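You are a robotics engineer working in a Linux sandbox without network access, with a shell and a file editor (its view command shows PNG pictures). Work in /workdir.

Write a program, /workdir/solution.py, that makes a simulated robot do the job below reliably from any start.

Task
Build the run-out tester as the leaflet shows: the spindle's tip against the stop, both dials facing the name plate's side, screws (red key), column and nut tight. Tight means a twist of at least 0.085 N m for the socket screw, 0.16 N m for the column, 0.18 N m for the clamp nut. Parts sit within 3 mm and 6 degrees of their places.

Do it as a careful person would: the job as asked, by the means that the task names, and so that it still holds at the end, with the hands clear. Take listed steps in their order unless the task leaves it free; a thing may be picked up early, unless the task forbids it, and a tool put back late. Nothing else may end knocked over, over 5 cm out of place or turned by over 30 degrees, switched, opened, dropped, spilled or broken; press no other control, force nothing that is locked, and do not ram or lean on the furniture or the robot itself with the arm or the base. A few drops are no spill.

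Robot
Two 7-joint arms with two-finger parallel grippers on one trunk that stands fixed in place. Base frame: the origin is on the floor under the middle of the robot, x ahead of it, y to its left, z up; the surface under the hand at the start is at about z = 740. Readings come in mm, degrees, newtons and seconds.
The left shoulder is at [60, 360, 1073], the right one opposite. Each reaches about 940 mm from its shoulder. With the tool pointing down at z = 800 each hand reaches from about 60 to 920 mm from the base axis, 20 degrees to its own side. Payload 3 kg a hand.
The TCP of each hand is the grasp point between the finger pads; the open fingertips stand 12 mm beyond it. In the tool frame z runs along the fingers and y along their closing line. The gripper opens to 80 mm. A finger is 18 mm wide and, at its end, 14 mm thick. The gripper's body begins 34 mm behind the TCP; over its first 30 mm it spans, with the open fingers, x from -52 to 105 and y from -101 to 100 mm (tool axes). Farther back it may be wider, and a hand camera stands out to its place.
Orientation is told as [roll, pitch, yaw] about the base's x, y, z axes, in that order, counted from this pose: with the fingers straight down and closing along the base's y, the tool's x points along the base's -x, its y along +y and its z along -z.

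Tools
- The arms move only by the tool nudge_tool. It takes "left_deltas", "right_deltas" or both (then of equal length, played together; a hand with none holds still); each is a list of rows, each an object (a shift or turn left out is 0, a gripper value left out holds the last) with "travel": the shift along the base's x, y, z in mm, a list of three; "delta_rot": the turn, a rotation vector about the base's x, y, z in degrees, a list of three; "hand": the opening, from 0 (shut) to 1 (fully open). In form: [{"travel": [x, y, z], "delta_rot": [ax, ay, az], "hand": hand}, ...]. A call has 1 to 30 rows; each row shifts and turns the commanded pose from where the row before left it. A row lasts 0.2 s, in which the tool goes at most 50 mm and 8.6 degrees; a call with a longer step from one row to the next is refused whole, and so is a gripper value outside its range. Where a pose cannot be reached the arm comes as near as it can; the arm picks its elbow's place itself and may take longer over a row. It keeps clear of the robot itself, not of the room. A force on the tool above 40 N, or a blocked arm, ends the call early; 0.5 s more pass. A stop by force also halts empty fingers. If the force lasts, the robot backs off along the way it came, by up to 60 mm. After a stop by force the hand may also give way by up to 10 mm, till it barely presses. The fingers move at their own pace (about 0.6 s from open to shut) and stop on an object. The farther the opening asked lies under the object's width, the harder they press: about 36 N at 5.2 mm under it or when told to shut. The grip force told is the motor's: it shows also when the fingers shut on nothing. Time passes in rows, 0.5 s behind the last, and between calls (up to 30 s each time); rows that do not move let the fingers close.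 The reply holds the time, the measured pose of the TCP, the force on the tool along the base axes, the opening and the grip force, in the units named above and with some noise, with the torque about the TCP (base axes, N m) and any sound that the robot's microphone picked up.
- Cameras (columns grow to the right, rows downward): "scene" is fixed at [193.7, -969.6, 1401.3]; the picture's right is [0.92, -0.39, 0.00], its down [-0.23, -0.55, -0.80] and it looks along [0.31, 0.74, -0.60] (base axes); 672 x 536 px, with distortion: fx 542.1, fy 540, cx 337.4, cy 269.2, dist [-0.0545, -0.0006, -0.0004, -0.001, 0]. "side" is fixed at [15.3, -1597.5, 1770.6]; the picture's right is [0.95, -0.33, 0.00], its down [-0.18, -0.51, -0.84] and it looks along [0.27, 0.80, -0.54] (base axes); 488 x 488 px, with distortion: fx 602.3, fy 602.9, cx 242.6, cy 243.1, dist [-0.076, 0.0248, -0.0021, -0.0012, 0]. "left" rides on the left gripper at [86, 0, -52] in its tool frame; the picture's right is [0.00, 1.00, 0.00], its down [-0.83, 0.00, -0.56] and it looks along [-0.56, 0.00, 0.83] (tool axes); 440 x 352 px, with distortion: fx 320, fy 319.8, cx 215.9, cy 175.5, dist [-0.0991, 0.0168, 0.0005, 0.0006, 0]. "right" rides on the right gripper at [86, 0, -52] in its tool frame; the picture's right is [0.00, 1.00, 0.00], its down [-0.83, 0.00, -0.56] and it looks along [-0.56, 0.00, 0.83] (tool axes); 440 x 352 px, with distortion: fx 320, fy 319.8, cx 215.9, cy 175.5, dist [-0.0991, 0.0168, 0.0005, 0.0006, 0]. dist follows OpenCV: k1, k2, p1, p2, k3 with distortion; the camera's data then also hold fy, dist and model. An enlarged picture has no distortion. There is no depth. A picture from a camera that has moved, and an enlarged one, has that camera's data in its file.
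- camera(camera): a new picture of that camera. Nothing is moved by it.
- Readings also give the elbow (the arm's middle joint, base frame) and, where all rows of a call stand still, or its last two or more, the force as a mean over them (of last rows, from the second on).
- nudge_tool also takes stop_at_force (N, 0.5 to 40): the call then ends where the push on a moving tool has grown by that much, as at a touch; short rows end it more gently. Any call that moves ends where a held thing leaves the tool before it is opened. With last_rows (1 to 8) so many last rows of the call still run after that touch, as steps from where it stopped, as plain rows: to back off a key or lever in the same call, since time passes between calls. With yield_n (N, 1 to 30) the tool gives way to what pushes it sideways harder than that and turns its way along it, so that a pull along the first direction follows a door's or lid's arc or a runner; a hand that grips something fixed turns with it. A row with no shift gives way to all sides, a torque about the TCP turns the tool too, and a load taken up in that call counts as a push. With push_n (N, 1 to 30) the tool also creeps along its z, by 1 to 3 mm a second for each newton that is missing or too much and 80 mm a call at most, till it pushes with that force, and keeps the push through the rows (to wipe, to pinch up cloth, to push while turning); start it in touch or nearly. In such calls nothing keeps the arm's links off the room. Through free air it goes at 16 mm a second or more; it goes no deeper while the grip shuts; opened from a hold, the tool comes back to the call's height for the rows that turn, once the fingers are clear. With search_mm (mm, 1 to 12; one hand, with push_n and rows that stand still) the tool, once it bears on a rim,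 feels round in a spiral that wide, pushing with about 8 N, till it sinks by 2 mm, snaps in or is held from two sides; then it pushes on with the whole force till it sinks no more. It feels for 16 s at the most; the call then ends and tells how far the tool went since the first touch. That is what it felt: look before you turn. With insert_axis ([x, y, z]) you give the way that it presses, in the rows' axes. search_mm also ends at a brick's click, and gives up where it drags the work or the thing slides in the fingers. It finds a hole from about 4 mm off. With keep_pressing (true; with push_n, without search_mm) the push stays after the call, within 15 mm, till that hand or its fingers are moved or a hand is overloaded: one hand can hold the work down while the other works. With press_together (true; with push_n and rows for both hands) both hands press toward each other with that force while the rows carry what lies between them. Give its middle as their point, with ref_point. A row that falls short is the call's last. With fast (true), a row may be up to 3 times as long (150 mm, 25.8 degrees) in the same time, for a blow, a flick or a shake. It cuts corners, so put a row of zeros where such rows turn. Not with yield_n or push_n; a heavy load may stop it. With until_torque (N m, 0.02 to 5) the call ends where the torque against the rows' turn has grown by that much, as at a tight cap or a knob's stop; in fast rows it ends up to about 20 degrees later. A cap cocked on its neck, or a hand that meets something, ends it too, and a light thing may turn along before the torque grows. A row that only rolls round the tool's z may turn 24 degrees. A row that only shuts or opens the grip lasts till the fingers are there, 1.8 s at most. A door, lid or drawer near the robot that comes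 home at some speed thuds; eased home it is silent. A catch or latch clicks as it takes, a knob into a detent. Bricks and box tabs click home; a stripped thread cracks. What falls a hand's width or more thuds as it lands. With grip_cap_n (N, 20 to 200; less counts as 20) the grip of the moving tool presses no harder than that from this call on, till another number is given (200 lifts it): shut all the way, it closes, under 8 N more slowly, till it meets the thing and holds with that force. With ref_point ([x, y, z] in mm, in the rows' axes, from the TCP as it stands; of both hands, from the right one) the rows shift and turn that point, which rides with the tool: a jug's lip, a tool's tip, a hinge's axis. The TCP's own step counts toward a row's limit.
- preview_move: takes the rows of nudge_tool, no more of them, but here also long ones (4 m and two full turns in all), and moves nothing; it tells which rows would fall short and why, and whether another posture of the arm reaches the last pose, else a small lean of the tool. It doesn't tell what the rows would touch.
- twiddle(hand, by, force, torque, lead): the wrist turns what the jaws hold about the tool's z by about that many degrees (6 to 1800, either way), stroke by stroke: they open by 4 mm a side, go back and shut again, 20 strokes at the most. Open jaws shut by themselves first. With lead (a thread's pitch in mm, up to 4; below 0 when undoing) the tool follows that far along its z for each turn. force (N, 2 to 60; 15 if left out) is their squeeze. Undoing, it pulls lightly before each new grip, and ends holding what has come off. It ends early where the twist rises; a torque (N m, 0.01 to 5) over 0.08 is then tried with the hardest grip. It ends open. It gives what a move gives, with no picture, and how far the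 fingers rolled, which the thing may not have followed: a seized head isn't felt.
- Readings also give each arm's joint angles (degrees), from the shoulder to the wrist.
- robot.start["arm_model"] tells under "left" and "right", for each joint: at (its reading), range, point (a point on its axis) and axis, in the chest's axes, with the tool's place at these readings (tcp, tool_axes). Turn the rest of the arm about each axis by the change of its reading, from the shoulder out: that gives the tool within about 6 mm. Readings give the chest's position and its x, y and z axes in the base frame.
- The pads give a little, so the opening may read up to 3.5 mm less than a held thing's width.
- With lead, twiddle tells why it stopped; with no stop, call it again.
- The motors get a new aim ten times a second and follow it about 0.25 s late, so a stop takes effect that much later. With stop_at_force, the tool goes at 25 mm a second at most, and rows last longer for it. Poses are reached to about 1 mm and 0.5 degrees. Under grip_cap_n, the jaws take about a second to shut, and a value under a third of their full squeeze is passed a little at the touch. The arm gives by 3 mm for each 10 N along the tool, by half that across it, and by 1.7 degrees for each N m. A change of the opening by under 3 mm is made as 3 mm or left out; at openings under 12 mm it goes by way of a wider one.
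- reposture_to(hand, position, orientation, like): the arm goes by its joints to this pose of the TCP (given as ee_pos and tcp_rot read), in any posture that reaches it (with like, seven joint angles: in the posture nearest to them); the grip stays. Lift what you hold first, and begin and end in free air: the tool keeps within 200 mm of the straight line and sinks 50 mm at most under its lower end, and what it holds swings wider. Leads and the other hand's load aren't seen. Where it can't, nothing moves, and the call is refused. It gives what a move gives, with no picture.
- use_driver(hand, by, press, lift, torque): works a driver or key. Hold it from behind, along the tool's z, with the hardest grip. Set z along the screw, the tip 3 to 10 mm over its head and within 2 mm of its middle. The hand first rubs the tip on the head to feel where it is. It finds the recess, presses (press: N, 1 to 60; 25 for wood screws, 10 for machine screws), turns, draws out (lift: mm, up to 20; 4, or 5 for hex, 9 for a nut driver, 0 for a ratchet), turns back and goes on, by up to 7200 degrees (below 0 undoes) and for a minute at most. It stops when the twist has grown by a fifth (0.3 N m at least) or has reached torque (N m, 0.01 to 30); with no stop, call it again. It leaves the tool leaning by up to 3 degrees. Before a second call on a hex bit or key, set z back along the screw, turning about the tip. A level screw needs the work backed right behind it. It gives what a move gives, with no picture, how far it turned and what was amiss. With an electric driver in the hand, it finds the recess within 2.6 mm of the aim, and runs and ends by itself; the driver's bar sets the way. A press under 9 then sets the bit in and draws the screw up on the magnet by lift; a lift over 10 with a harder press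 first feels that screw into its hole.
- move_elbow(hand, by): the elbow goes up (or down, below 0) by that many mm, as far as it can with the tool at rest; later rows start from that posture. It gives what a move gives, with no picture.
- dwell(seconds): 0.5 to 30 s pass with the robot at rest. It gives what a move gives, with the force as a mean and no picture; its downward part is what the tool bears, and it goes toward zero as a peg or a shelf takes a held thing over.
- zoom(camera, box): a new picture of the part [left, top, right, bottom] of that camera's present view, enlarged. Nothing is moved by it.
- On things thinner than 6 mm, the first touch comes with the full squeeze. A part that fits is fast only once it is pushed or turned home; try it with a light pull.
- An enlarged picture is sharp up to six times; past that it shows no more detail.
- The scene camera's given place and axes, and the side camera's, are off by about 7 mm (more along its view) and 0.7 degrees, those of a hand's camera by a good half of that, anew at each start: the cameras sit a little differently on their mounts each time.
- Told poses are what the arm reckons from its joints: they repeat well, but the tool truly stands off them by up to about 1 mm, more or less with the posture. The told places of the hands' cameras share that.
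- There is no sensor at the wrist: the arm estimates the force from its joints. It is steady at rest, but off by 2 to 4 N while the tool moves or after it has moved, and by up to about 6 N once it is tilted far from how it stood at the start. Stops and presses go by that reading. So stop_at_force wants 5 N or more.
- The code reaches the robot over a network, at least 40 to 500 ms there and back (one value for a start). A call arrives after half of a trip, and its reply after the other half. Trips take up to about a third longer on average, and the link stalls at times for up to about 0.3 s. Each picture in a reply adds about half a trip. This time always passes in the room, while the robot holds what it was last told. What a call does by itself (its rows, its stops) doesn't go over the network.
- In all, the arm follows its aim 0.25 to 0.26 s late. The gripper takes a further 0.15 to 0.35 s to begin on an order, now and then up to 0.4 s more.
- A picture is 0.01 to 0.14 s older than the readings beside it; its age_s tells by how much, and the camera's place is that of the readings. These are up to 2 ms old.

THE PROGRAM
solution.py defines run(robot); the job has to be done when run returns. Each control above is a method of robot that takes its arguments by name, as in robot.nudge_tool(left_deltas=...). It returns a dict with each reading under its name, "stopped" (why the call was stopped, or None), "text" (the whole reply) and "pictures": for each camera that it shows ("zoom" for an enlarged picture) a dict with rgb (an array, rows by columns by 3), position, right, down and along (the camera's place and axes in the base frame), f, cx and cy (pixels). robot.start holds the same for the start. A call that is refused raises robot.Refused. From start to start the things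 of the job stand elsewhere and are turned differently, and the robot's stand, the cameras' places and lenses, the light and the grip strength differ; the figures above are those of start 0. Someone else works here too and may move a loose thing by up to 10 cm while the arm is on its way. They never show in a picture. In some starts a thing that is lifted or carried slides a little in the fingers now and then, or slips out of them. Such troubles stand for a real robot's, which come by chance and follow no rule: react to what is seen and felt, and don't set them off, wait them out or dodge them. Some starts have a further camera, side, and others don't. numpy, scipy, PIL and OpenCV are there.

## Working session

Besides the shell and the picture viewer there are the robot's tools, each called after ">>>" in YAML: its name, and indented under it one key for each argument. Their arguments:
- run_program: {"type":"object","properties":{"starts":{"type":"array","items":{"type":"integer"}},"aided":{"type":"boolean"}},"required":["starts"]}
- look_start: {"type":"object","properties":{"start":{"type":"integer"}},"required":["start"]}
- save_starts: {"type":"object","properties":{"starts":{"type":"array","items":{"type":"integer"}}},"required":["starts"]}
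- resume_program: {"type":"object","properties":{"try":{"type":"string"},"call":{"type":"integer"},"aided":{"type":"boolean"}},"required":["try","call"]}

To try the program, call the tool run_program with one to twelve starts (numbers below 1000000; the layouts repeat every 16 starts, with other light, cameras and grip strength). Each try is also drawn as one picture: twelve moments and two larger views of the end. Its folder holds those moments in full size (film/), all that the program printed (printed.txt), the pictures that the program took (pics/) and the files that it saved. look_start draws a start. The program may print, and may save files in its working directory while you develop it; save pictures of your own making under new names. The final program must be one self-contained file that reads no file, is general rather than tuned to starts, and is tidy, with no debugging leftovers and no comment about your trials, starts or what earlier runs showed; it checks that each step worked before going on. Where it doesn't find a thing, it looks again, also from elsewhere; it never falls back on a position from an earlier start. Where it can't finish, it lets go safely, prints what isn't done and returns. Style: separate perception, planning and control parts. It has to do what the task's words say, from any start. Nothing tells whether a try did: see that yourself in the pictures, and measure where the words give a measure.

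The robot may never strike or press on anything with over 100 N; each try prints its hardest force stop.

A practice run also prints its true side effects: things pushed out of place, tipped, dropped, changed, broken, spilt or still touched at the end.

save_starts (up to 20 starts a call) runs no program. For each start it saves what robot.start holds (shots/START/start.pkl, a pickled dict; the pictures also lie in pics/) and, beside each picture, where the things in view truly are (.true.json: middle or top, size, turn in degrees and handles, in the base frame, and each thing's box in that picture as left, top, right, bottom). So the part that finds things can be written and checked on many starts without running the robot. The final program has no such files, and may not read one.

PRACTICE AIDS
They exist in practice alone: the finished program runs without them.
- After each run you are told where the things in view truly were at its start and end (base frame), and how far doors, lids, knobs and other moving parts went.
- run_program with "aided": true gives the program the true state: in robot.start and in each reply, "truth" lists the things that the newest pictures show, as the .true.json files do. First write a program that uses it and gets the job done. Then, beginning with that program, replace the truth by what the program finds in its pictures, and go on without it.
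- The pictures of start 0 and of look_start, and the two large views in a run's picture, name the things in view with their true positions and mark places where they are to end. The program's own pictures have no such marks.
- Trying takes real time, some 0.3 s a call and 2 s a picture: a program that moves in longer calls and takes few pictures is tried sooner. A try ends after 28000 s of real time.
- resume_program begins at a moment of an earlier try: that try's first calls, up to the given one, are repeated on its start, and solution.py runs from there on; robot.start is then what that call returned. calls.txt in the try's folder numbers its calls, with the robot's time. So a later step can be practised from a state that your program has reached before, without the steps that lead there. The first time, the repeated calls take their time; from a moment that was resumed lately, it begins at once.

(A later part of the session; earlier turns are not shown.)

```bash
cd /workdir && cat src/90_task.py src/88_fitting.py
```

```text
# ======================================================================================
# The job
# ======================================================================================

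ATTEMPTS = 6        # at each step
SETBACKS = 30       # in all


class Job:
    """Works through the leaflet. What comes next follows from what is done, so a step that comes undone is repeated."""

    def __init__(self, robot):
        self.rig, self.world = Rig(robot), World()
        self.mover = Mover(self.rig, self.world)
        self.eyes = Eyes(self.rig, self.world, self.mover)
        self.handler = Handler(self.rig, self.world, self.mover, self.eyes)
        self.fitter = Fitter(self.rig, self.world, self.mover, self.eyes, self.handler)
        self.tightener = Tightener(self.rig, self.world, self.mover, self.eyes, self.fitter)
        self.steps = leaflet_steps()
        self.seats = [seat for seats in self.steps for seat in seats]
        self.surveyed = self.key_out = self.inspected = False
        self.tried = Counter()

    @property
    def key(self):
        return self.world.loose(KEY)[0]

    def seat_of(self, kind):
        return next(seat for seat in self.seats if seat.kind is kind)

    def open_steps(self):
        """What is still to do, in order: (words, action, the seat that it is about, if any)."""
        if not self.surveyed:
            yield "find the base and the parts", self.survey, ()
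        for seats in self.steps:
            for seat in seats:
                if seat.part is None:
                    yield f"put in the {seat.kind.name}", self.put, (seat,)
            for seat in seats:
                if not seat.finished and (seat.thread or seat.kind is SPINDLE):
                    words = f"tighten the {seat.kind.name}" if seat.thread else "push the spindle against the stop"
                    yield words, self.finish, (seat,)
            if seats[0].kind is SCREW and self.key_out:
                yield "put the key back", self.stow_key, ()
        if not self.inspected:
            yield "check the finished tester", self.inspect, ()

    def run(self):
        failures = Counter()
        for words, action, seats in iter(lambda: next(self.open_steps(), None), None):
            try:
                action(*seats)
            except Failure as failure:
                print(f"Could not {words}: {failure}.")
                failures[action, seats] += 1
                if failures[action, seats] >= ATTEMPTS or sum(failures.values()) >= SETBACKS:
                    break
                self.recover(seats, thorough=failures[action, seats] % 2 == 0)
        self.withdraw()
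        undone = [words for words, _, _ in self.open_steps()]
        print("Not done: " + "; ".join(undone) + "." if undone else "The run-out tester is built.")

    # ---- the steps

    def survey(self):
        self.eyes.survey()
        self.surveyed = True

    def put(self, seat):
        for arm in self.rig.arms:
            if arm.load is self.key:
                self.empty(arm)
        base, held = self.world.base, [arm.load for arm in self.rig.arms]

        def within(part, limits):
            return part.T is not None and part not in held and \
                any((np.array(unlike(part.kind, part.T, base.T @ T)) < limits).all() for T in seat.rests(seat.loose))

        part = min(self.world.loose(seat.kind),
                   key=lambda each: (not within(each, (20, 180)), each not in held, self.tried[each], each.T is None))
        self.tried[part] += 1
        if within(part, (20, 180)):
            self.eyes.locate(part)
        if not within(part, (2, 4)):
            contact = self.fitter.put_in(part, seat)
            if seat.by_hand:
                self.tightener.start_thread(contact)
            self.fitter.release(contact, base, seat.rests)
        self.note(seat, part)

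    def finish(self, seat):
        if seat.kind is SPINDLE:
            self.fitter.push_home(seat)
        elif seat.by_hand:
            self.tightener.tighten(seat, self.seat_of(ARM))
        else:
            self.key_out = True
            self.tightener.drive(seat, self.key)
        seat.finished = True
        for clamped in self.seats:
            if seat.kind is NUT and clamped.sag is not None:
                clamped.part.T = self.world.base.T @ clamped.T

    def stow_key(self):
        """The tester does not depend on this, so after a second try the key is left lying."""
        self.tried[KEY] += 1
        self.key_out = self.tried[KEY] < 2
        self.fitter.stow(self.key)
        self.key_out = False

    def inspect(self):
        self.audit(self.seats)
        spindle = self.seat_of(SPINDLE)
        if spindle.part and self.eyes.slid_by(spindle.part) > 1.5:
            spindle.finished = False
        self.inspected = len(list(self.open_steps())) == 1
        if not self.inspected:
            raise Failure("a part has left its place")

    def note(self, seat, part):
        """Notes which part, if any, is in a seat."""
        seat.part, seat.finished = part, False
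        self.world.built = [seat.part for seat in self.seats if seat.part]

    # ---- when something has gone wrong

    def audit(self, seats):
        """Looks whether those parts that are neither screwed tight nor shut in are still in their seats."""
        base = self.world.base
        for seat in seats:
            shut_in = any(other.kind is CAPTOR.get(seat.kind) for other in self.world.built)
            if seat.part and not shut_in and not (seat.thread and seat.finished) and \
                    not self.eyes.finds_at(seat.part, base, seat.rests(inverse(base.T) @ seat.part.T)):
                self.note(seat, None)

    def recover(self, seats, thorough):
        """Gets the hands clear and the picture of the bench right again, above all at some seats."""
        for arm in self.rig.arms:
            with contextlib.suppress(Failure):
                if arm.load:
                    self.handler.check_hold(arm)
            with contextlib.suppress(Failure):
                self.mover.get_clear(arm)
        self.eyes.find_strays()
        for arm in self.rig.arms:
            if arm.load and thorough:
                self.empty(arm)
        with contextlib.suppress(Failure):
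            self.audit(self.seats if thorough else seats)

    def empty(self, arm):
        """Frees a hand: the key goes back into its block if it can, all else is laid down."""
        with contextlib.suppress(Failure):
            if arm.load.kind is KEY:
                self.fitter.stow(arm.load)
        with contextlib.suppress(Failure):
            if arm.load:
                self.handler.put_down(arm)

    def withdraw(self):
        """Lays down what the hands still hold, and takes them up and away."""
        for arm in self.rig.arms:
            with contextlib.suppress(Failure):
                self.mover.get_clear(arm)
            if arm.load:
                self.empty(arm)
        for arm in self.rig.arms:
            with contextlib.suppress(Failure):
                self.mover.park(arm)


def run(robot):
    Job(robot).run()
# ======================================================================================
# Control: putting parts in
# ======================================================================================

class Fitter:
    def __init__(self, rig, world, mover, eyes, handler):
        self.rig, self.world, self.mover, self.eyes, self.handler = rig, world, mover, eyes, handler

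    def bring(self, part, fixture, goals, entry, mates=(), coaxial=False):
        """Brings a part over one of some poses in a fixture's frame; returns the contact that puts it there."""
        places = lambda: [fixture.T @ T for T in goals]
        for _ in range(4):
            arm = self.handler.fetch(part, places(), entry, coaxial)
            contact = self.handler.planner.put(arm, places(), entry)
            if contact is None:
                continue
            self.mover.park(self.rig.other(arm))
            self.handler.approach(contact, shifted(contact.T, (entry + HOVER) * Z))
            self.handler.check_hold(arm)
            goal = inverse(fixture.T) @ contact.part_pose
            G = self.eyes.line_up(arm, fixture, goal, mates)
            aimed = shifted(contact.T, (G - fixture.T @ goal)[:3, 3])
            if (np.array(gap(G @ inverse(arm.hold), aimed)) < (4, 3)).all():
                return replace(contact, grasp=arm.grasp, part_pose=G)
        raise Failure(f"the {part.kind.name} could not be brought to its place")

    def put_in(self, part, seat):
        """Brings a part to its seat and lets it down; returns the contact by which it is still held."""
        mates = [other for other in self.world.built if other.kind in seat.mates]
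        contact = self.bring(part, self.world.base, seat.poses(), seat.entry, mates, seat.by_hand)
        if part.kind is VEE:
            self.tip_in(contact)
        self.lower(contact, seat.entry)
        return contact

    def lower(self, contact, entry):
        """Lets a part down to its place, feeling for the way in where it bears on a rim."""
        arm, part = contact.arm, contact.arm.load
        left = lambda: arm.T[2, 3] - contact.T[2, 3]
        if left() > entry + 3:
            self.mover.settle(arm, shifted(contact.T, (entry + 3) * Z))
            self.mover.slide(arm, shifted(arm.aim, -(left() + 1) * Z), 2.0, 8.0)
        for _ in range(3):
            self.handler.check_hold(arm)
            before = left()
            if before < 1.2:
                break
            self.rig.play(arm, [arm.aim] * 3, push_n=12, search_mm=4, insert_axis=[0, 0, -1])
            if left() > before - 1:
                break
        if not -8 < left() < min(entry / 2, 3) or np.linalg.norm((part.T - contact.part_pose)[:2, 3]) > 6:
            self.mover.slide(arm, shifted(arm.aim, (entry + HOVER - left()) * Z), 4.0)
            raise Failure(f"the {part.kind.name} did not go in")

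    def tip_in(self, contact):
        """Sets a vee block into its pocket, which has no lead-in: one corner first, and that into the pocket's corner."""
        arm = contact.arm
        side = max((-1, 1), key=lambda sign: -(contact.part_pose[:3, 0] * sign) @ contact.T[:3, 2])
        corner = np.array([7.0 * side, 15, 0])

        def tool(tilt, inward):
            lean = turn(X, -tilt) @ turn(Y, side * tilt)
            lifted = pose(corner + (-side * inward, -inward, POCKET_DEPTH), lean) @ pose(-corner)
            return contact.part_pose @ lifted @ contact.grasp.T

        stages = [tool(5, 1.5), tool(5, -1.8), tool(4, -0.6), tool(0, 0), tool(0, 0)]
        self.mover.slide(arm, shifted(stages[0], 7 * Z))
        self.mover.settle(arm, shifted(stages[0], 2 * Z))
        self.mover.slide(arm, shifted(arm.aim, -7 * Z), 1.5, 6.0)
        path = [pose(arm.aim[:3, 3] + (T - stages[0])[:3, 3], T[:3, :3] @ stages[0][:3, :3].T @ arm.aim[:3, :3])
                for A, B in zip(stages, stages[1:]) for T in glide(A, B, 0.6, 1.0)]
        self.rig.play(arm, path, push_n=9, insert_axis=[0, 0, -1])

    def release(self, contact, fixture, rests=lambda T: [T]):
        """Lets go of a part at its place on a fixture and makes sure that it stays there."""
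        arm, part = contact.arm, contact.arm.load
        self.handler.let_go(arm, contact.opening)
        if not self.eyes.finds_at(part, fixture, rests(inverse(fixture.T) @ contact.part_pose), arm):
            raise Failure(f"the {part.kind.name} does not sit in its place")

    def stow(self, key):
        """Puts the key back into its block."""
        (kind, T), = HOLDERS[KEY]
        board = next(board for board in self.world.boards if board.kind is kind)
        contact = self.bring(key, board, [T], KEY_BLOCK_HEIGHT)
        self.lower(contact, KEY_BLOCK_HEIGHT)
        self.release(contact, board)

    @contextlib.contextmanager
    def fingers_at(self, push):
        """Brings the shut fingers to where a push on the tester begins, and takes them back afterwards.

        Gives the push as it is after a look at the base by that hand."""
        arm, base, before = push.arm, self.world.base, self.world.base.T
        self.handler.planner.shunned.append((arm, push.T))
        self.mover.park(self.rig.other(arm))
        self.rig.grip(arm, 0)
        self.mover.travel(arm, backed(push.start, STAND_OFF), push.posture, push.start)
        self.eyes.refit(base, [self.eyes.view(arm)])
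        push = replace(push, T=base.T @ inverse(before) @ push.T)
        try:
            self.mover.slide(arm, backed(push.start, 18))
            if not self.mover.slide(arm, push.start, 3.0, 8.0):
                raise Failure("the fingers met something on their way in")
            yield push
            self.mover.slide(arm, push.start, 2.0)
        finally:
            self.mover.slide(arm, shifted(arm.aim, -2 * unit(push.run_up)), 2.0)
            self.mover.slide(arm, backed(arm.aim, STAND_OFF))

    def push_home(self, seat):
        """Pushes the spindle along the vees with the shut fingers till its tip meets the stop."""
        planned = self.handler.planner.spindle_push(seat)
        if planned is None:
            raise Failure("the spindle's end is out of reach")
        with self.fingers_at(planned) as push:
            arm, way = push.arm, unit(push.run_up)
            short = lambda: (push.T - arm.T)[:3, 3] @ way
            for _ in range(3):
                if short() > 0.3:
                    self.mover.slide(arm, shifted(arm.aim, (short() + 1.5) * way), 0.5, 6.0)
            arrived = short() < 0.8
        seat.part.T = self.world.base.T @ seat.T
        if not arrived:
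            raise Failure("the spindle did not slide to the stop")
```

```bash
cd /workdir && cat src/85_handling.py src/70_control.py src/75_motion.py
```

```text
# ======================================================================================
# Control: taking parts, passing them from hand to hand, and laying them down
# ======================================================================================

FROM_THE_OPEN = 9.0     # about what a plan costs at most for a part that lies in the open


class Handler:
    def __init__(self, rig, world, mover, eyes):
        self.rig, self.world, self.mover, self.eyes = rig, world, mover, eyes
        self.planner = Planner(world, rig.arms)

    def fetch(self, part, goals, entry, coaxial=False):
        """Gets a part into a hand that can put it at one of the goals, and returns that hand's arm."""
        for arm in self.rig.arms:
            if arm.load is part:
                if (arm.grasp.coaxial or not coaxial) and self.planner.put(arm, goals, entry):
                    return arm
                plan = self.planner.pass_on(arm, goals, entry, coaxial)
                if plan:
                    return self.hand_over(part, plan)
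            if arm.load:
                self.put_down(arm)
        plan = self.uncover(part, goals, entry, coaxial)
        self.pick(part, plan.take)
        return self.hand_over(part, plan) if plan.give else plan.take.arm

    def uncover(self, part, goals, entry, coaxial):
        """Finds a part and moves what is in the way, or the part itself, till there is a good plan for it."""
        moved = []
        while len(moved) < 5:
            self.eyes.locate(part)
            others = [other for other in self.world.loose() if other.T is not None and other not in moved + [part]
                      and other.kind is not KEY]
            on_top = lying_on(part, others)
            if on_top:
                moved.append(on_top[0])
                self.eyes.locate(on_top[0])
                self.lay_aside(on_top[0])
                continue
            plan = self.planner.plan(part, goals, entry, coaxial)
            if plan and (plan.cost < FROM_THE_OPEN + 2 or part in moved):
                return plan
            limit = plan.cost - FROM_THE_OPEN if plan else np.inf
            neighbours = [] if plan else [other for other in sorted(others, key=part.distance_to) if part.distance_to(other) < 40]
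            nuisance = next((each for each in [part] + neighbours if moved.count(each) < 2 and self.lay_aside(each, limit)), None)
            if nuisance:
                moved.append(nuisance)
            elif plan:
                return plan
            else:
                break
        raise Failure(f"no grasp of the {part.kind.name} was found")

    def lay_aside(self, part, limit=np.inf):
        """Moves a part into the open; tells whether there was a way to that costs less than limit."""
        plan = self.planner.aside(part)
        if plan is None or plan.cost > limit:
            return False
        self.pick(part, plan.take)
        self.lay_down(plan.put, LIFT)
        return True

    def approach(self, contact, T):
        """Travels to the pose T before a contact. One that cannot be got to is shunned from then on."""
        try:
            self.mover.travel(contact.arm, T, contact.posture, contact.T)
        except Failure:
            self.planner.shunned.append((contact.arm, contact.T))
            raise

    def pick(self, part, contact):
        arm = contact.arm
        self.mover.park(self.rig.other(arm))
        self.rig.grip(arm, contact.opening)
        self.approach(contact, backed(contact.T, STAND_OFF))
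        before = part.T
        self.eyes.sight(arm, part)
        self.world.set_down(part)
        self.close_in(part, contact, shifted(contact.T, (part.T @ inverse(before) @ contact.T - contact.T)[:3, 3]))
        self.mover.rise(arm)
        self.check_hold(arm)
        if not contact.grasp.rough:
            self.eyes.in_hand(arm)

    def close_in(self, part, contact, T):
        """Goes straight in to the tool pose T and shuts the jaws on the part."""
        arm, width = contact.arm, contact.grasp.width
        self.mover.slide(arm, backed(T, 22))
        self.mover.slide(arm, shifted(T, (arm.aim[:3, 3] - arm.T[:3, 3]) * (1, 1, 0)), 4.0, 10.0)
        if gap(arm.T, T)[0] < 3:
            self.rig.grip(arm, 0)
            if (2 if contact.grasp.rough else width - 3.8) < arm.width < width + 2.5:
                missed = apply(inverse(arm.T), T[:3, 3]) * (1, 0, 1)
                arm.pinch = arm.width if contact.grasp.rough else width
                return arm.holds(part, arm.T @ pose(missed) @ inverse(contact.grasp.T))
            self.rig.grip(arm, contact.opening)
        self.planner.shunned.append((arm, contact.T))
        self.mover.slide(arm, backed(arm.aim, STAND_OFF))
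        raise Failure(f"the {part.kind.name} was missed")

    def check_hold(self, arm):
        """Raises Failure, and notes where to look for the part, if the hand has lost it."""
        part = arm.load
        if arm.width < max(min(arm.pinch - 4.5, 0.5 * arm.pinch), 1.5):
            arm.holds(None)
            part.T = shifted(part.T, (BOARD_Z + 8 - part.centre[2]) * Z)
            raise Failure(f"the {part.kind.name} has slipped out")

    def hand_over(self, part, plan):
        giver, taker = plan.give.arm, plan.receive.arm
        self.mover.park(taker)
        self.rig.grip(taker, plan.receive.opening)
        self.mover.travel(giver, plan.give.T, plan.give.posture)
        self.check_hold(giver)
        self.eyes.in_hand(giver)
        target = lambda: part.T @ inverse(plan.give.part_pose) @ plan.receive.T
        if self.mover.room(taker, part).around(hand_shape(plan.receive.opening), target(), 2) < 0.5:
            raise Failure(f"the {part.kind.name} has slid in the fingers")
        self.mover.travel(taker, backed(target(), STAND_OFF), plan.receive.posture, target())
        self.check_hold(giver)
        self.eyes.sight(taker, part)
        giver.holds(part, part.T)
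        self.close_in(part, plan.receive, target())
        self.let_go(giver, plan.give.opening)
        self.mover.park(giver)
        self.check_hold(taker)
        self.eyes.in_hand(taker)
        return taker

    def let_go(self, arm, opening):
        self.rig.grip(arm, opening)
        arm.holds(None)
        self.mover.slide(arm, backed(arm.aim, 15), 5.0)
        self.mover.slide(arm, backed(arm.aim, STAND_OFF - 15))

    def lay_down(self, contact, lift):
        """Comes down to a contact that is lift over the floor, and on till the part or a finger touches; lets go there."""
        arm = contact.arm
        self.approach(contact, shifted(contact.T, 30 * Z))
        self.mover.slide(arm, shifted(contact.T, 12 * Z))
        self.mover.slide(arm, shifted(contact.T, -(lift + 0.5) * Z), 2.0, 6.0)
        self.let_go(arm, contact.opening)

    def put_down(self, arm):
        """Lays what a hand holds in the open: if need be with the fingers straight down, however the part then lies."""
        part, R = arm.load, arm.load.T[:3, :3]
        upright = aligning(arm.T[:3, 2], -Z) @ R
        self.mover.park(self.rig.other(arm))
        for level, lift in ((at_rest(part.kind, R), LIFT), (at_rest(part.kind, upright), LIFT), (upright, 13)):
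            contact = self.planner.put(arm, resting_places(self.world, part, level, lift))
            if contact:
                return self.lay_down(contact, lift)
        raise Failure(f"no place was found for the {part.kind.name}")
# ======================================================================================
# Control: the two arms
# ======================================================================================

SIDES = ("left", "right")


class Arm:
    """One arm: its last readings, the pose that it was last told, and the part that it holds."""

    def __init__(self, side, start):
        self.side, self.sign = side, 1 if side == "left" else -1
        chest = pose(start["chest position"], np.array(start["chest axes"], float).T)
        self.chain = Chain(start["arm_model"][side], chest)
        self.load = self.hold = self.first_hold = self.pinch = None
        self.read(start)
        self.aim = self.T
        self.camera = Camera(apply(inverse(self.T), start["pictures"][side]["position"]))

    def read(self, reply):
        get = lambda name: np.array(reply[f"{self.side}_{name}"], float)
        self.T = pose(get("ee_pos"), Rotation.from_euler("xyz", get("tcp_rot"), degrees=True).as_matrix() @ DOWN)
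        self.joints, self.force, self.torque = get("joint angles"), get("contact_force"), get("wrist_torque")
        self.width = float(get("grip_width"))
        if self.load:
            self.load.T = self.T @ self.hold

    def holds(self, part, T=None, anew=True):
        """Notes which part the hand holds, if any, and where that is; anew unless it is the same hold, better seen."""
        self.load = part
        if part:
            part.T, self.hold = T, inverse(self.T) @ T
            self.first_hold = self.hold if anew else self.first_hold

    @property
    def grasp(self):
        return Grasp(inverse(self.hold), self.pinch, 0, True)

    @property
    def hand(self):
        return Thing(hand_kind(round(self.width)), self.T)


def rows_of(poses):
    """The rows that lead through poses. The robot takes shifts in tenths of a millimetre."""
    travels = np.diff([(T[:3, 3] - poses[0][:3, 3]).round(1) for T in poses], axis=0).round(1)
    return [{"travel": travel.tolist(), "delta_rot": rotvec(b[:3, :3] @ a[:3, :3].T).round(4).tolist()}
            for travel, a, b in zip(travels, poses, poses[1:])]


class Rig:
    """The robot's controls, with the arms' state kept up to date."""

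    def __init__(self, robot):
        self.robot = robot
        self.arms = [Arm(side, robot.start) for side in SIDES]

    def other(self, arm):
        return self.arms[arm is self.arms[0]]

    def call(self, tool, **arguments):
        try:
            reply = getattr(self.robot, tool)(**arguments)
        except self.robot.Refused as refusal:
            raise Refusal(f"{tool} was refused: {refusal}") from refusal
        if "left_ee_pos" in reply:
            for arm in self.arms:
                arm.read(reply)
        return reply

    def work(self, tool, arm, **arguments):
        """Calls a control that moves an arm by itself."""
        reply = self.call(tool, hand=arm.side, **arguments)
        arm.aim = arm.T
        return reply

    def swing(self, arm, T, posture):
        """Turns the joints evenly to a pose, and to the posture there that is nearest to the one given."""
        angles = Rotation.from_matrix(T[:3, :3] @ DOWN).as_euler("xyz", degrees=True)
        reply = self.work("reposture_to", arm, position=T[:3, 3].tolist(), orientation=angles.tolist(), like=posture.tolist())
        if reply["stopped"] or gap(arm.T, T)[0] > 6:
            raise Failure(f"the {arm.side} arm did not arrive ({reply['stopped']})")
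        arm.aim = T

    def play(self, arm, path, opening=None, **options):
        """Sends poses as rows, 30 a call; returns the last reply, which may tell of a stop."""
        for first in range(0, len(path), 30):
            poses = [arm.aim] + path[first:first + 30]
            rows = rows_of(poses)
            if opening is not None:
                rows[0]["hand"] = float(np.clip(opening / FULL_OPENING, 0, 1))
            arm.aim = poses[-1]
            reply = self.call("nudge_tool", **{arm.side + "_deltas": rows}, **options)
            astray = opening is None and (np.array(gap(arm.aim, arm.T)) > (2.5, 1.2)).any() and np.linalg.norm(arm.force) < 6
            if "on the row's line" in reply["text"]:
                arm.aim = min((T for a, b in zip(poses, poses[1:]) for T in [a] + glide(a, b, step=0.2, turn_step=0.5)),
                              key=lambda T: sum(gap(T, arm.T)))
            elif reply["stopped"] or astray or "push_n" in options:
                arm.aim = arm.T
            if reply["stopped"]:
                break
        return reply

    def grip(self, arm, opening):
        return self.play(arm, [arm.aim], opening)

    def allows(self, arm, path):
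        """Whether the robot itself finds a path in reach."""
        poses = [arm.aim] + path[::-1][::len(path) // 30 + 1][::-1]
        return "every row is in reach" in self.call("preview_move", **{arm.side + "_deltas": rows_of(poses)})["text"]
# ======================================================================================
# Control: moves through the room
# ======================================================================================

BERTH = 14.0        # the room that a travelling hand keeps round itself
CRUISE_Z = 812.0    # it stays above this height, and so above any lying part that has not been seen
LEVELS = (0, 830, 865, 900, 935, 970, 1020, 1070)      # the heights at which it may swing across


def swing_stops(poses):
    """The numbers of the poses that a swing is sent to: the robot takes it in one go only if it is fairly straight."""
    points = np.array(poses)[:, :3, 3]
    stray = np.linalg.norm(points - np.linspace(points[0], points[-1], len(points)), axis=1).max()
    sink = points[[0, -1], 2].min() - points[:, 2].min()
    return [len(poses) - 1] if stray < 170 and sink < 35 else [len(poses) // 2, len(poses) - 1]


class Mover:
    """Takes the hands from pose to pose without touching anything."""

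    def __init__(self, rig, world):
        self.rig, self.world = rig, world

    def room(self, arm, *but):
        """The room that everything but its own load leaves an arm."""
        other = self.rig.other(arm)
        things = [thing for thing in self.world.things(arm.load, *but) if thing.kind.colour != SOFT]
        return Room(things + self.world.unseen() + [other.hand], other.chain.links(other.joints))

    @staticmethod
    def clearance(room, arm, T):
        free = room.around(hand_shape(arm.width), T, BERTH)
        return min(free, room.around(arm.load.shape, T @ arm.hold, BERTH)) if arm.load else free

    def outsets(self, arm, room):
        """Poses and postures to set out from: the arm's own, and then those a clear step to the side."""
        yield arm.aim, arm.joints
        free = min(self.clearance(room, arm, arm.aim) - 1, 3.0)
        for length, yaw in itertools.product((45, 90), range(0, 360, 45)):
            path = glide(arm.aim, shifted(arm.aim, length * (turn(Z, yaw) @ X + 0.3 * Z)), 8)
            q = arm.chain.trace(arm.joints, path[::-3][::-1])
            if q is not None and all(self.clearance(room, arm, T) >= free for T in path):
                yield path[-1], q

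    def routes(self, arm, room, outset, joints, goal, like):
        """Clear routes, the lowest first: the poses that lead up, and the postures and poses of the swing from there."""
        chain = arm.chain
        link_room = min(room.around_links(chain.links(joints)) - 1, 0)
        ends = [(T, min(self.clearance(room, arm, T) - 1, 3.0)) for T in (outset, goal)]
        corners = np.vstack([hand_shape(arm.width).corners] + ([apply(arm.hold, arm.load.shape.corners)] if arm.load else []))

        def clear(T):
            away = [np.linalg.norm(T[:2, 3] - end[:2, 3]) + gap(T, end)[1] for end, _ in ends]
            needed = min([BERTH] + [free + 0.25 * distance for distance, (_, free) in zip(away, ends)])
            return (min(away) < 40 or apply(T, corners)[:, 2].min() > CRUISE_Z) and self.clearance(room, arm, T) >= needed

        def way_up(T, q, free, level):
            """The pose and the posture at a level over an end. A load is lifted away from the bench's edge."""
            ways = [Z + 0.7 * X] if arm.load and T is outset and self.world.near_edge(T[:3, 3]) else []
            outward = unit((T[:3, 3] - chain.shoulder) * (1, 1, 0))
            for way in ways + [Z, Z + 0.6 * outward] + [Z - 1.5 * T[:3, 2]] * int(T[2, 2] < 0.2):
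                path = glide(T, shifted(T, way * max(level - T[2, 3], 0) / way[2]), 16)
                top = chain.trace(q, [T] + path[::-3][::-1])
                if top is not None and all(self.clearance(room, arm, P) >= free for P in path):
                    return path[-1], top
            return None

        for level in LEVELS:
            if level and level < min(outset[2, 3], goal[2, 3]) + 10:
                continue
            tops = [way_up(T, q, free, level) for (T, free), q in zip(ends, (joints, like))]
            if all(tops):
                (start, first), (end, last) = tops
                postures = np.linspace(first, last, 2 + int(np.max(np.abs(last - first) / (1.5, 1.5, 2, 2, 5, 5, 7))))
                poses = chain.forward(postures)[0]
                if all(map(clear, poses)) and all(room.around_links(chain.links(q)) > link_room for q in postures[::-4]):
                    yield (outset, start), postures, [*poses[:-1], end]

    def travel(self, arm, goal, like=None, then=None):
        """Goes to a pose, in a posture much like the one given; makes sure that the pose then is in reach from there."""
        room = self.room(arm)
        if room.around_links(arm.chain.links(arm.joints)) < 0:
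            self.straighten(arm)
        like = room.posture(arm.chain, goal) if like is None else like
        if like is None:
            raise Failure("a pose is out of reach")
        outsets = itertools.islice(self.outsets(arm, room), 9)
        route = next((route for outset in outsets for route in self.routes(arm, room, *outset, goal, like)), None)
        if route is None:
            raise Failure("no clear way was found")
        way_up, postures, poses = route
        for T in way_up:
            self.go_straight(arm, T)
        for first, stop in itertools.pairwise([0] + swing_stops(poses)):
            try:
                self.rig.swing(arm, poses[stop], postures[stop])
            except Refusal:
                self.follow(arm, poses[first + 1:stop + 1])
        self.go_straight(arm, goal)
        if then is not None and not self.rig.allows(arm, glide(arm.aim, then)):
            raise Failure("the last stretch is out of reach")

    def follow(self, arm, poses):
        """Goes through some poses in straight stretches."""
        path = [T for A, B in itertools.pairwise([arm.aim, *poses]) for T in glide(A, B, 40.0)]
        if self.rig.play(arm, path)["stopped"] or gap(arm.T, poses[-1])[0] > 6:
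            raise Failure(f"the {arm.side} arm did not arrive")

    def go_straight(self, arm, goal):
        if max(gap(arm.aim, goal)) > 0.5:
            self.follow(arm, [goal])

    def slide(self, arm, goal, step=15.0, force=None):
        """Goes straight to a pose, step mm a row, or till it meets that force; tells whether it got there."""
        options = {"stop_at_force": force} if force else {}
        return not self.rig.play(arm, glide(arm.aim, goal, step=step), **options)["stopped"]

    def settle(self, arm, goal):
        """Comes down to a pose, and on the way makes up for what the arm stands off its aim."""
        for rise in (3, 0):
            lag = arm.aim @ inverse(arm.T)
            self.slide(arm, shifted(lag @ goal, rise * Z), 6.0)

    def straighten(self, arm):
        """Brings an elbow back up that has drifted to the side, as it does in long turns of the tool."""
        if abs(arm.joints[2]) > 30:
            self.rig.work("move_elbow", arm, by=150)

    def rise(self, arm):
        """Lifts the hand straight up till it and its load are clear of everything."""
        room = self.room(arm)
        heights = [z for z in range(20, 160, 10) if self.clearance(room, arm, shifted(arm.aim, z * Z)) > 10]
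        return self.slide(arm, shifted(arm.aim, (heights[0] if heights else 60) * Z), 12.0)

    def get_clear(self, arm):
        """Lifts a hand out from among the things, if it is there."""
        if self.clearance(self.room(arm), arm, arm.T) < 4:
            arm.aim = arm.T
            self.rise(arm)

    def park(self, arm):
        """Takes an arm up and out of the other's way; where the other hems it in, that goes first."""
        try:
            self.retire(arm)
        except Failure:
            self.retire(self.rig.other(arm))
            self.retire(arm)

    def retire(self, arm):
        posture = np.array([-20, -45, 0, 130, 0, 95, np.clip(arm.joints[6], -135, 45)])
        if np.abs(arm.joints - posture)[:6].max() > 15:
            self.travel(arm, arm.chain.forward(posture[None])[0][0], posture)
```

```bash
cd /workdir && cat src/80_looking.py
```

```text
# ======================================================================================
# Perception on the move: where the hands look from, and what they look for
# ======================================================================================

SURE = 0.45     # the least rating at which a part counts as seen from close by
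SHOWN = 0.38    # the least edge score at which a part is taken to be just where it is expected
IN_PLACE = 0.25  # the least edge score at which the base or a board is taken to be where it was


def camera_pose(point, distance, yaw, pitch):
    """The tool pose at which its camera looks at a point; at pitch 34 it looks straight down."""
    R = tool_rotation(yaw, pitch)
    return pose(point - R @ apply(CAMERA_IN_TOOL, distance * Z), R)


def ball(centre, radius):
    return centre + radius * directions(24)


class Eyes:
    """Keeps the world up to date by the hands' cameras."""

    def __init__(self, rig, world, mover):
        self.rig, self.world, self.mover = rig, world, mover
        self.strays = []            # the base and the boards, if they have been seen to have left their places
        self.doubts = Counter()     # how often a doubtful sighting of a part has been acted on
        self.alarms = []            # things that were not seen where they were expected, with that pose and the eye

    def view(self, arm, points=None):
        """A picture by an arm's camera; with points, enlarged to hold just them."""
        if points is None:
            picture = self.rig.call("camera", camera=arm.side)["pictures"][arm.side]
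        else:
            lens = self.rig.robot.start["pictures"][arm.side]
            size = np.array(np.shape(lens["rgb"])[1::-1])
            q = apply(inverse(arm.T @ CAMERA_IN_TOOL @ arm.camera.mount), points)
            pixels = np.clip(q[:, :2] / np.maximum(q[:, 2:], 20) * lens["f"] + (lens["cx"], lens["cy"]), 0, size)
            half = size / 2 * np.clip(((np.ptp(pixels, axis=0) + 10) / size).max(), 1 / 6, 1)
            middle = np.clip((pixels.min(0) + pixels.max(0)) / 2, half, size - half)
            box = np.rint([*(middle - half), *(middle + half)]).astype(int).tolist()
            picture = self.rig.call("zoom", camera=arm.side, box=box)["pictures"]["zoom"]
        return View(picture, arm.camera, [arm.hand, self.rig.other(arm).hand])

    def arm_for(self, point):
        """The arm that is to look at a point: an empty one on that side. The other gets out of its way."""
        arm = min(self.rig.arms, key=lambda each: 1000 * bool(each.load) + abs(point[1] - 300 * each.sign)
                  + 0.25 * np.linalg.norm(each.T[:3, 3] - point))
        self.mover.park(self.rig.other(arm))
        return arm

    def go_and_see(self, arm, points, distance, earlier=(), but=(), pitches=(0, 17, -20, -35)):
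        """Takes the camera to where it sees most of some points, and from another side than the earlier views."""
        centre, room, options = points.mean(0), self.mover.room(arm), []
        things = [thing for thing in self.world.things(*but) if np.linalg.norm(thing.centre - centre) < thing.shape.radius + 200]
        for yaw, pitch, far in itertools.product(range(0, 360, 30), pitches, (1, 1.3)):
            T = camera_pose(centre, far * distance, yaw, pitch)
            if arm.chain.cramped(T):
                continue
            eye = apply(T, CAMERA_IN_TOOL[:3, 3])
            hidden = np.any([thing.shape.hides(apply(inverse(thing.T), points), apply(inverse(thing.T), eye), 1.0)
                             for thing in things], axis=0)
            novelty = min([angle_between(eye - centre, view.eye - centre) for view in earlier] + [50])
            options.append((3 * np.mean(hidden) - novelty / 25 + gap(arm.T, T)[1] / 220 + 2 * far - min(pitch, 0) / 25, T))
        tried = []
        for cost, T in sorted(options, key=lambda option: option[0]):
            if len(tried) < 6 and self.mover.clearance(room, arm, T) >= BERTH:
                q = room.posture(arm.chain, T)
                tried += [] if q is None else [(cost + arm.chain.strain(q), T)]
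        for _, T in sorted(tried, key=lambda option: option[0]):
            with contextlib.suppress(Failure):
                return self.mover.travel(arm, T)
        raise Failure("a place cannot be looked at")

    def views_of(self, arm, points, distance, count):
        views = []
        for _ in range(count):
            self.go_and_see(arm, points, distance, views)
            views.append(self.view(arm))
        return views

    def overview(self, arm, point, distance, pitch=34):
        """A wide picture of a point, as nearly from above, or at that pitch, as the arm's reach allows."""
        goals = [camera_pose(np.array(point, float), distance, 0, pitch - less) for less in (0, 10, 20, 30)]
        easy = [T for T in goals if any(arm.chain.strain(arm.chain.postures(T)[:1]) < 1)]
        self.mover.travel(arm, (easy + goals[-1:])[0])
        return self.view(arm)

    # ---- the first look round

    def survey(self):
        """Finds the boards, the base and the things behind them, and learns how the cameras sit."""
        world, arms = self.world, self.rig.arms
        views = [self.overview(arm, (520, 290 * arm.sign, TABLE_Z), 520) for arm in arms]
        for view in views:
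            view.camera.balance(view.rgb)
        views += [self.overview(arm, (770, 300 * arm.sign, TABLE_Z), 600, pitch=2) for arm in arms]
        for arm in arms:
            find_mount([view for view in views if view.camera is arm.camera])
        self.find_boards(views)
        self.find_scenery(views)
        self.find_base(views)
        close = []
        for board in world.boards:
            arm = self.arm_for(board.centre)
            close.append([self.overview(arm, board.T[:3, 3], 420)])
            for _ in range(2):
                self.go_and_see(arm, apply(board.T, rectangle((-80, 80), (-80, 80), 60)), 380, close[-1], pitches=(6,))
                close[-1].append(self.view(arm))
        for arm in arms[::1 if arm is arms[0] else -1]:
            self.mover.park(self.rig.other(arm))
            views += self.views_of(arm, apply(world.base.T, rectangle((-80, 80), (-60, 60), 1)), 260, 3)
        self.calibrate(views + close[0] + close[1])
        for board in world.boards:
            missing = [part for part in world.parts if HOME[part.kind] is board.kind]
            near = lambda points: world.on_bench(points) & (board.shape.distance(apply(inverse(board.T), points)) < 110)
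            self.find(missing, min(close, key=lambda three: np.linalg.norm(three[0].eye - board.centre)), near)

    def find_boards(self, views):
        for x in (400, 640, None):
            boards = []
            for _ in range(2):
                boards += filter(None, [find_fixture(VEE_BOARD, views, BOARD_Z, np.arange(0, 180, 2.5), boards)])
            if len(boards) == 2:
                self.world.boards = boards
                return
            if x:
                views += [self.overview(arm, (x, 260 * arm.sign, TABLE_Z), 560) for arm in self.rig.arms]
        raise Failure("the boards with the parts were not found")

    def find_scenery(self, views):
        boards = self.world.boards
        leaflet = find_fixture(LEAFLET, views, TABLE_Z, np.arange(-125, -54, 2.5), boards)
        cloth = find_cloth(views, min(board.centre[0] for board in boards) + 60)
        self.world.scenery = list(filter(None, (leaflet, cloth)))

    def find_base(self, views):
        between = np.mean([board.T[:3, 3] for board in self.world.boards], axis=0)
        for shift in ((0, 0, 0), (80, 0, 0), (-80, 0, 0), (0, 150, 0), (0, -150, 0)):
            views.append(self.overview(self.arm_for(between + shift), between + shift, 480))
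            base = find_fixture(BASE, views[-1:], BASE_Z, np.arange(0, 180, 3), self.world.boards)
            if base and base.score > 1.3 and views[-1].inside(views[-1].project(base.T[:3, 3]), 70):
                self.world.base.T = base.T
                return
        raise Failure("the base was not found")

    def calibrate(self, views):
        """Fits the base, the boards and the cameras' mounts to all views together."""
        world = self.world
        for reaches in ((10, 7, 5, 4, 3), (4, 3, 2, 1.5, 1.2)):
            things = [world.base] + world.boards
            priors = [lying_flat(levelled(thing)) for thing in things]
            fit(things, views, reaches, things, priors, [arm.camera for arm in self.rig.arms], stride=2)
            world.base.T = identify([world.base], [BASE], views)[0].T
            world.boards = identify(world.boards, [VEE_BOARD, GAUGE_BOARD], views)
            self.track(views)
            self.strays = []
        for thing in world.scenery:
            if thing.kind is LEAFLET:
                fit([thing], views, (10, 6, 4, 2), world.things(), [lying_flat(thing.T)])

    # ---- loose parts

    def evidence(self, views, *but):
        fixtures = [thing for thing in self.world.fixtures if thing.kind.colour != SOFT]
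        return Evidence(views, fixtures, self.world.known(*but))

    def find(self, missing, views, allowed):
        evidence = self.evidence(views)
        evidence.find(missing, allowed, self.world.holders)
        for part in missing:
            if part.T is not None:
                self.world.set_down(part)
        return evidence

    def confirm(self, part, point=None):
        """Looks closely at a part, or for it at a point; tells whether it is there. Its neighbours are fitted too."""
        world, kind = self.world, part.kind
        point = part.centre if point is None else point
        arm, views = self.arm_for(point), []
        target = ball(point, 0.4 * kind.shape.radius) if part.T is None else apply(part.T, some(kind.shape.spots[0], 40))
        for count in (2, 3):
            while len(views) < count:
                self.go_and_see(arm, target, 210 + 0.4 * kind.shape.radius, views, (part,))
                if not views:
                    self.track([self.view(arm)])
                views.append(self.view(arm, ball(point, kind.shape.radius + 22)))
            evidence = self.evidence(views, part)
            rated = [] if part.T is None else [evidence.polish(kind, *evidence.settle(kind, part.T))]
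            holders = [T for T in world.holders(kind) if np.linalg.norm(apply(T, kind.shape.centre) - point) < 15]
            rated += [(score + 0.15, T) for score, T in (evidence.settle(kind, T, True, PLAY_IN_HOLDER) for T in holders)]
            if not rated or rated[0][0] < SURE + 0.15:
                near = lambda points: np.linalg.norm(points - point, axis=1) < kind.shape.radius + 25
                rated += evidence.search(kind, near, most=2)
            score, T = max(rated, key=lambda entry: entry[0], default=(0, None))
            if score > SURE + 0.1 or score < FOUND - 0.1:
                break
        if score < SURE - 0.1:
            return False
        part.T, part.score = T, score
        near = [other for other in world.loose() if other.T is not None and other is not self.rig.other(arm).load
                and np.linalg.norm(other.centre - point) < kind.shape.radius + other.shape.radius + 15]
        fit(near, views, (2, 1.2, 0.8), world.things(),
            [Prior(other.T, *(PLAY_IN_HOLDER if world.in_holder(other) else ((1.5,) * 3, (3,) * 3))) for other in near])
        for other in near:
            world.set_down(other)
        return True

    def locate(self, part):
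        """Makes sure where a part is; if it is not where it was, searches round there and then everywhere."""
        world, doubtful, looked_at = self.world, [], []
        sure = SURE + 0.13 * (part.kind in (SCREW, KEY))        # any dark gap looks somewhat like their shanks

        def seen(point=None):
            if self.confirm(part, point):
                if part.score >= sure:
                    return True
                doubtful.append((part.score, part.T))
            part.T = None
            return False

        spots = [] if part.T is None else [(np.array([*part.centre[:2], BOARD_Z]), 340)]
        if part.T is not None and seen():
            return
        self.find_strays()
        fixtures = sorted(world.boards + [world.base], key=lambda thing: (thing.kind is not HOME[part.kind], thing.kind is not BASE))
        corners = [[(p, 270) for p in apply(thing.T, rectangle((-95, 95), (-100, 100), 0))] for thing in fixtures]
        spots += [(fixtures[0].T[:3, 3], 380), *corners[0], *((thing.T[:3, 3], 380) for thing in fixtures[1:]), *corners[1], *corners[2]]
        for count, (centre, distance) in enumerate(spots):
            if doubtful and count >= 2 + 4 * self.doubts[part]:
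                break
            with contextlib.suppress(Failure):
                views = self.views_of(self.arm_for(centre), centre + rectangle((-60, 60), (-60, 60), 25), distance, 3)
                self.track(views)
                self.forget_moved(views)
                missing = [part] + [other for other in world.loose() if other.T is None and other is not part]
                evidence = self.find(missing, views, world.on_bench)
                if part.T is not None and seen():
                    return
                for point in evidence.places(part.kind, world.on_bench, 3):
                    if all(np.linalg.norm(point - other) > 15 for other in looked_at):
                        looked_at.append(point)
                        if seen(point):
                            return
        if not doubtful:
            raise Failure(f"the {part.kind.name} was not found")
        part.score, part.T = max(doubtful, key=lambda rated: rated[0])
        self.doubts[part] += 1

    def forget_moved(self, views):
        """Drops the poses of loose parts that these views would show but do not."""
        for part in self.world.loose():
            if part.T is not None and all(part is not arm.load for arm in self.rig.arms):
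                evidence = self.evidence(views, part)
                if evidence.rate(part)[1] > 1.5 and evidence.settle(part.kind, part.T, True)[0] < FOUND - 0.15:
                    part.T = None

    def alarm(self, thing, view):
        """Raises Failure, as a view does not show a thing; unless the thing has proved to be there after such a view."""
        proved = any(other is thing and unlike(thing.kind, T, thing.T)[0] < 4 and np.linalg.norm(eye - view.eye) < 40
                     for other, T, eye in self.alarms) and thing not in self.strays
        if not proved:
            self.alarms.append((thing, thing.T, view.eye))
            self.strays += [thing] * (thing not in self.strays + self.world.parts)
            raise Failure(f"the {thing.kind.name} is not where it was")

    def sight(self, arm, part):
        """Fits a part to one more look, from where the hand is about to take it."""
        views = [self.view(arm, ball(part.centre, part.shape.radius + 10))]
        seen, others = Thing(part.kind, part.T), self.world.things(part)
        fit([seen], views, (4, 2.5, 1.5, 0.8), others, [Prior(part.T, (0.8,) * 3, (1.2,) * 3)])
        distance, angle = unlike(part.kind, seen.T, part.T)
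        part.score, share = self.evidence(views, part).rate(seen, True)
        shown = part.score > FOUND - 0.1 or edge_score(seen, views, others)[0] > SHOWN
        if share > 0.25 and shown and distance < 4 and angle < 8:
            part.T = seen.T
        elif share > 0.25:
            self.alarm(part, views[0])

    # ---- parts in the hand, and where they go

    def in_hand(self, arm, views=None):
        """Fits the part that a hand holds; it may have slid or turned between the pads."""
        part, others, axes = arm.load, self.world.things(arm.load), arm.T[:3, :3]
        views = views or [self.view(arm, ball(part.centre, part.shape.radius + 6))]

        def attempt(dx, dz, angle, doubt):
            thing = Thing(part.kind, arm.T @ pose((dx, 0, dz), turn(Y, angle)) @ (arm.hold if doubt > 1 else arm.first_hold))
            prior = Prior(thing.T, (0.8 * doubt, 0.2, 0.6 * doubt), (0.3 * doubt, 1.5 * doubt, 0.3), axes, arm.T[:3, 3])
            fit([thing], views, (3, 2, 1.2, 0.7), others, [prior])
            score, share = edge_score(thing, views, others)
            moved = np.linalg.norm(apply(thing.T @ inverse(part.T), arm.T[:3, 3]) - arm.T[:3, 3])
            return score * min(1.0, share / 0.3) - 0.015 * moved - 0.003 * abs(angle) - 0.02 * doubt, thing.T

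        rated = [attempt(0, 0, 0, 1), attempt(0, 0, 0, 3)]
        if max(score for score, _ in rated) < SHOWN:
            rated += [attempt(*start, 3) for start in itertools.product((0, -5, 5), (0, 5), (0, -8, 8, -18, 18))]
        part.score, T = max(rated, key=lambda entry: entry[0])
        if part.score > SHOWN - 0.08:
            arm.holds(part, T, anew=T is not rated[0][1])

    def refit(self, fixture, views, least=0.0):
        """Fits the base or a board to some views; a change of less than least (mm) is left out."""
        others = self.world.things(fixture)

        def attempt(reaches, doubt, shift=0):
            seen = Thing(fixture.kind, shifted(fixture.T, shift))
            prior = Prior(levelled(seen), (1.5 * doubt, 1.5 * doubt, 0.5), (0.15, 0.15, 0.6 * doubt))
            fit([seen], views, reaches, others, [prior])
            return edge_score(seen, views, others)[0] - 0.01 * doubt, seen.T

        wide = (10, 7, 4, 2.5, 1.5, 0.8)
        rated = [attempt(wide[2:], 1), attempt(wide, 5)]
        if max(score for score, _ in rated) < IN_PLACE + 0.05:
            rated += [attempt(wide[1:], 5, 14 * way) for way in (X, -X, Y, -Y)]
        fixture.score, T = max(rated, key=lambda entry: entry[0])
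        if fixture.score < IN_PLACE:
            if edge_score(fixture, views, others)[1] > 0.2:
                self.alarm(fixture, views[0])
            return
        self.strays = [thing for thing in self.strays if thing is not fixture]
        corners = fixture.shape.corners
        if np.linalg.norm(apply(T, corners) - apply(fixture.T, corners), axis=1).max() >= least:
            self.world.move(fixture, T)

    def track(self, views):
        """Follows the base and the boards, as far as some wide views show them."""
        for fixture in [self.world.base] + self.world.boards:
            showing = [view for view in views if edge_score(fixture, [view], self.world.things(fixture))[1] > 0.35]
            with contextlib.suppress(Failure):
                if showing:
                    self.refit(fixture, showing, least=4.0)

    def find_strays(self):
        for fixture in list(self.strays):
            with contextlib.suppress(Failure):
                self.find_again(fixture)

    def find_again(self, fixture):
        """Looks for the base or a board that is no longer where it was."""
        world, arm = self.world, self.arm_for(fixture.centre)
        others = [thing for thing in [world.base] + world.boards if thing is not fixture]
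        views = [self.overview(arm, fixture.T[:3, 3], 480)]
        found = find_fixture(fixture.kind, views, fixture.T[2, 3], heading(fixture.T[:3, 0]) + np.arange(-60, 61, 3), others)
        if found and np.linalg.norm(found.centre - fixture.centre) < 160:
            world.move(fixture, found.T)
        self.refit(fixture, self.views_of(arm, apply(fixture.T, rectangle((-80, 80), (-60, 60), 1)), 280, 2))

    def offset(self, things, views, point):
        """How far some built-in things stand off their places, near a point."""
        def attempt(reaches, doubt):
            seen = [Thing(thing.kind, thing.T) for thing in things]
            others = self.world.things(*things) + seen
            fit(seen, views, reaches, others, [Prior(thing.T, (0.8 * doubt, 0.8 * doubt, 0.3), (0.6, 0.6, 0.6 * doubt)) for thing in things])
            return np.mean([edge_score(thing, views, others)[0] for thing in seen]) - 0.02 * doubt, seen

        seen = max(attempt((2, 1.2, 0.7), 1), attempt((5, 3, 2, 1.2, 0.7), 4), key=lambda rated: rated[0])[1]
        shifts = [apply(new.T @ inverse(old.T), point) - point for new, old in zip(seen, things)]
        return np.mean(shifts, axis=0) * (1, 1, 0)

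    def line_up(self, arm, fixture, goal, mates):
        """Looks at a held part and at its goal in a fixture's frame; returns the pose that the part is to take."""
        part = arm.load
        mouth = part.shape.foot(part.T) - HOVER * Z
        views = [self.view(arm), self.view(arm, np.vstack([apply(part.T, part.shape.corners), ball(mouth, 22)]))]
        self.in_hand(arm, views)
        self.refit(fixture, views)
        G = shifted(fixture.T @ goal, self.offset(mates, views, mouth) if mates else 0)
        return pose(G[:3, 3], aligning(part.T[:3, 2], G[:3, 2]) @ part.T[:3, :3]) if part.kind.round else G

    def socket(self, arm, near):
        """Looks at the key's tip and at the socket under it; returns the sight line to the socket and the heading of a flat."""
        key, others = Thing(KEY, arm.load.T), self.world.things(arm.load)
        view = self.view(arm, ball((near + key.T[:3, 3]) / 2, 13))
        fit([key], [view], (3, 2, 1, 0.6), others, [Prior(key.T, (0.1,) * 3, (0.5, 3, 0.2), arm.T[:3, :3], arm.T[:3, 3])])
        arm.holds(arm.load, key.T)
        arm.load.score, middle, flat = socket_in(view, near)
        if arm.load.score < SOCKET_SEEN:
            raise Failure("the screw's socket is not to be seen")
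        return (view.eye, middle - view.eye), flat

    def finds_at(self, part, fixture, poses, arm=None):
        """Tells that a part stands at one of some poses in a fixture's frame, unless it is seen not to.

        An arm that has just let go of it looks first; in doubt it is looked at from up to three more sides.
        Without such an arm the part has been seen there before, and less will do."""
        least = SHOWN if arm else SHOWN - 0.08

        def verdict(views):
            verdicts = []
            for T in poses:
                part.T = fixture.T @ T
                verdicts.append(self.shows(part, views, least))
                if verdicts[-1]:
                    return True
            part.T = fixture.T @ poses[0]
            return False if False in verdicts else None

        part.T = fixture.T @ poses[0]
        if arm and verdict([self.view(arm, ball(part.centre, part.shape.radius + 8))]):
            return True
        arm, wide, close = self.arm_for(part.centre), [], []
        for _ in range(3):
            self.go_and_see(arm, apply(part.T, some(part.shape.spots[0], 20)), 210 + 0.4 * part.shape.radius, wide, (part,))
            wide.append(self.view(arm))
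            close.append(self.view(arm, ball(part.centre, part.shape.radius + 12)))
            self.refit(fixture, wide)
            if verdict(close):
                return True
        return verdict(close) is None

    def shows(self, part, views, least):
        """Whether some views bear out a part's pose; None if they do not show that place."""
        seen, others = Thing(part.kind, part.T), self.world.things(part)
        fit([seen], views, (3, 2, 1.2), others, [Prior(part.T, (1.0,) * 3, (2.0,) * 3)])
        part.score, share = edge_score(seen, views, others)
        distance, angle = unlike(part.kind, seen.T, part.T)
        return None if share < 0.2 else bool(part.score > least and distance < 3 and angle < 6)

    def slid_by(self, part):
        """Measures how far a built-in part stands off its pose along its own axis, by its far end."""
        end = apply(part.T, part.shape.corners[:, 2].max() * Z)
        arm = self.arm_for(end)
        self.go_and_see(arm, ball(end, 10), 200, but=(part,))
        views = [self.view(arm), self.view(arm, ball(end, 40))]
        self.refit(self.world.base, views)
        return self.offset([part], views, end) @ part.T[:3, 2]

    def height_over(self, arm, seat):
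        """Measures how far a threaded part stands above its seat."""
        part, base = seat.part, self.world.base
        views = [self.view(arm), self.view(arm, ball(part.centre, part.shape.radius + 12))]
        self.refit(base, views)
        rated, others = [], self.world.things(part)
        for height in np.arange(0, seat.thread.length + 2, 1.5):
            seen = Thing(part.kind, shifted(base.T @ seat.T, height * Z))
            fit([seen], views, (1.5, 1, 0.7), others, [Prior(seen.T, (0.2, 0.2, 1.5), (0.2,) * 3)])
            rated.append((edge_score(seen, views, others)[0], apply(inverse(base.T), seen.T[:3, 3])[2] - seat.T[2, 3]))
        part.score, height = max(rated)
        if part.score < SHOWN - 0.05:
            raise Failure(f"the {part.kind.name} is not on its thread")
        part.T = base.T @ shifted(seat.T, max(height, 0) * Z)
        return max(height, 0.0)
```

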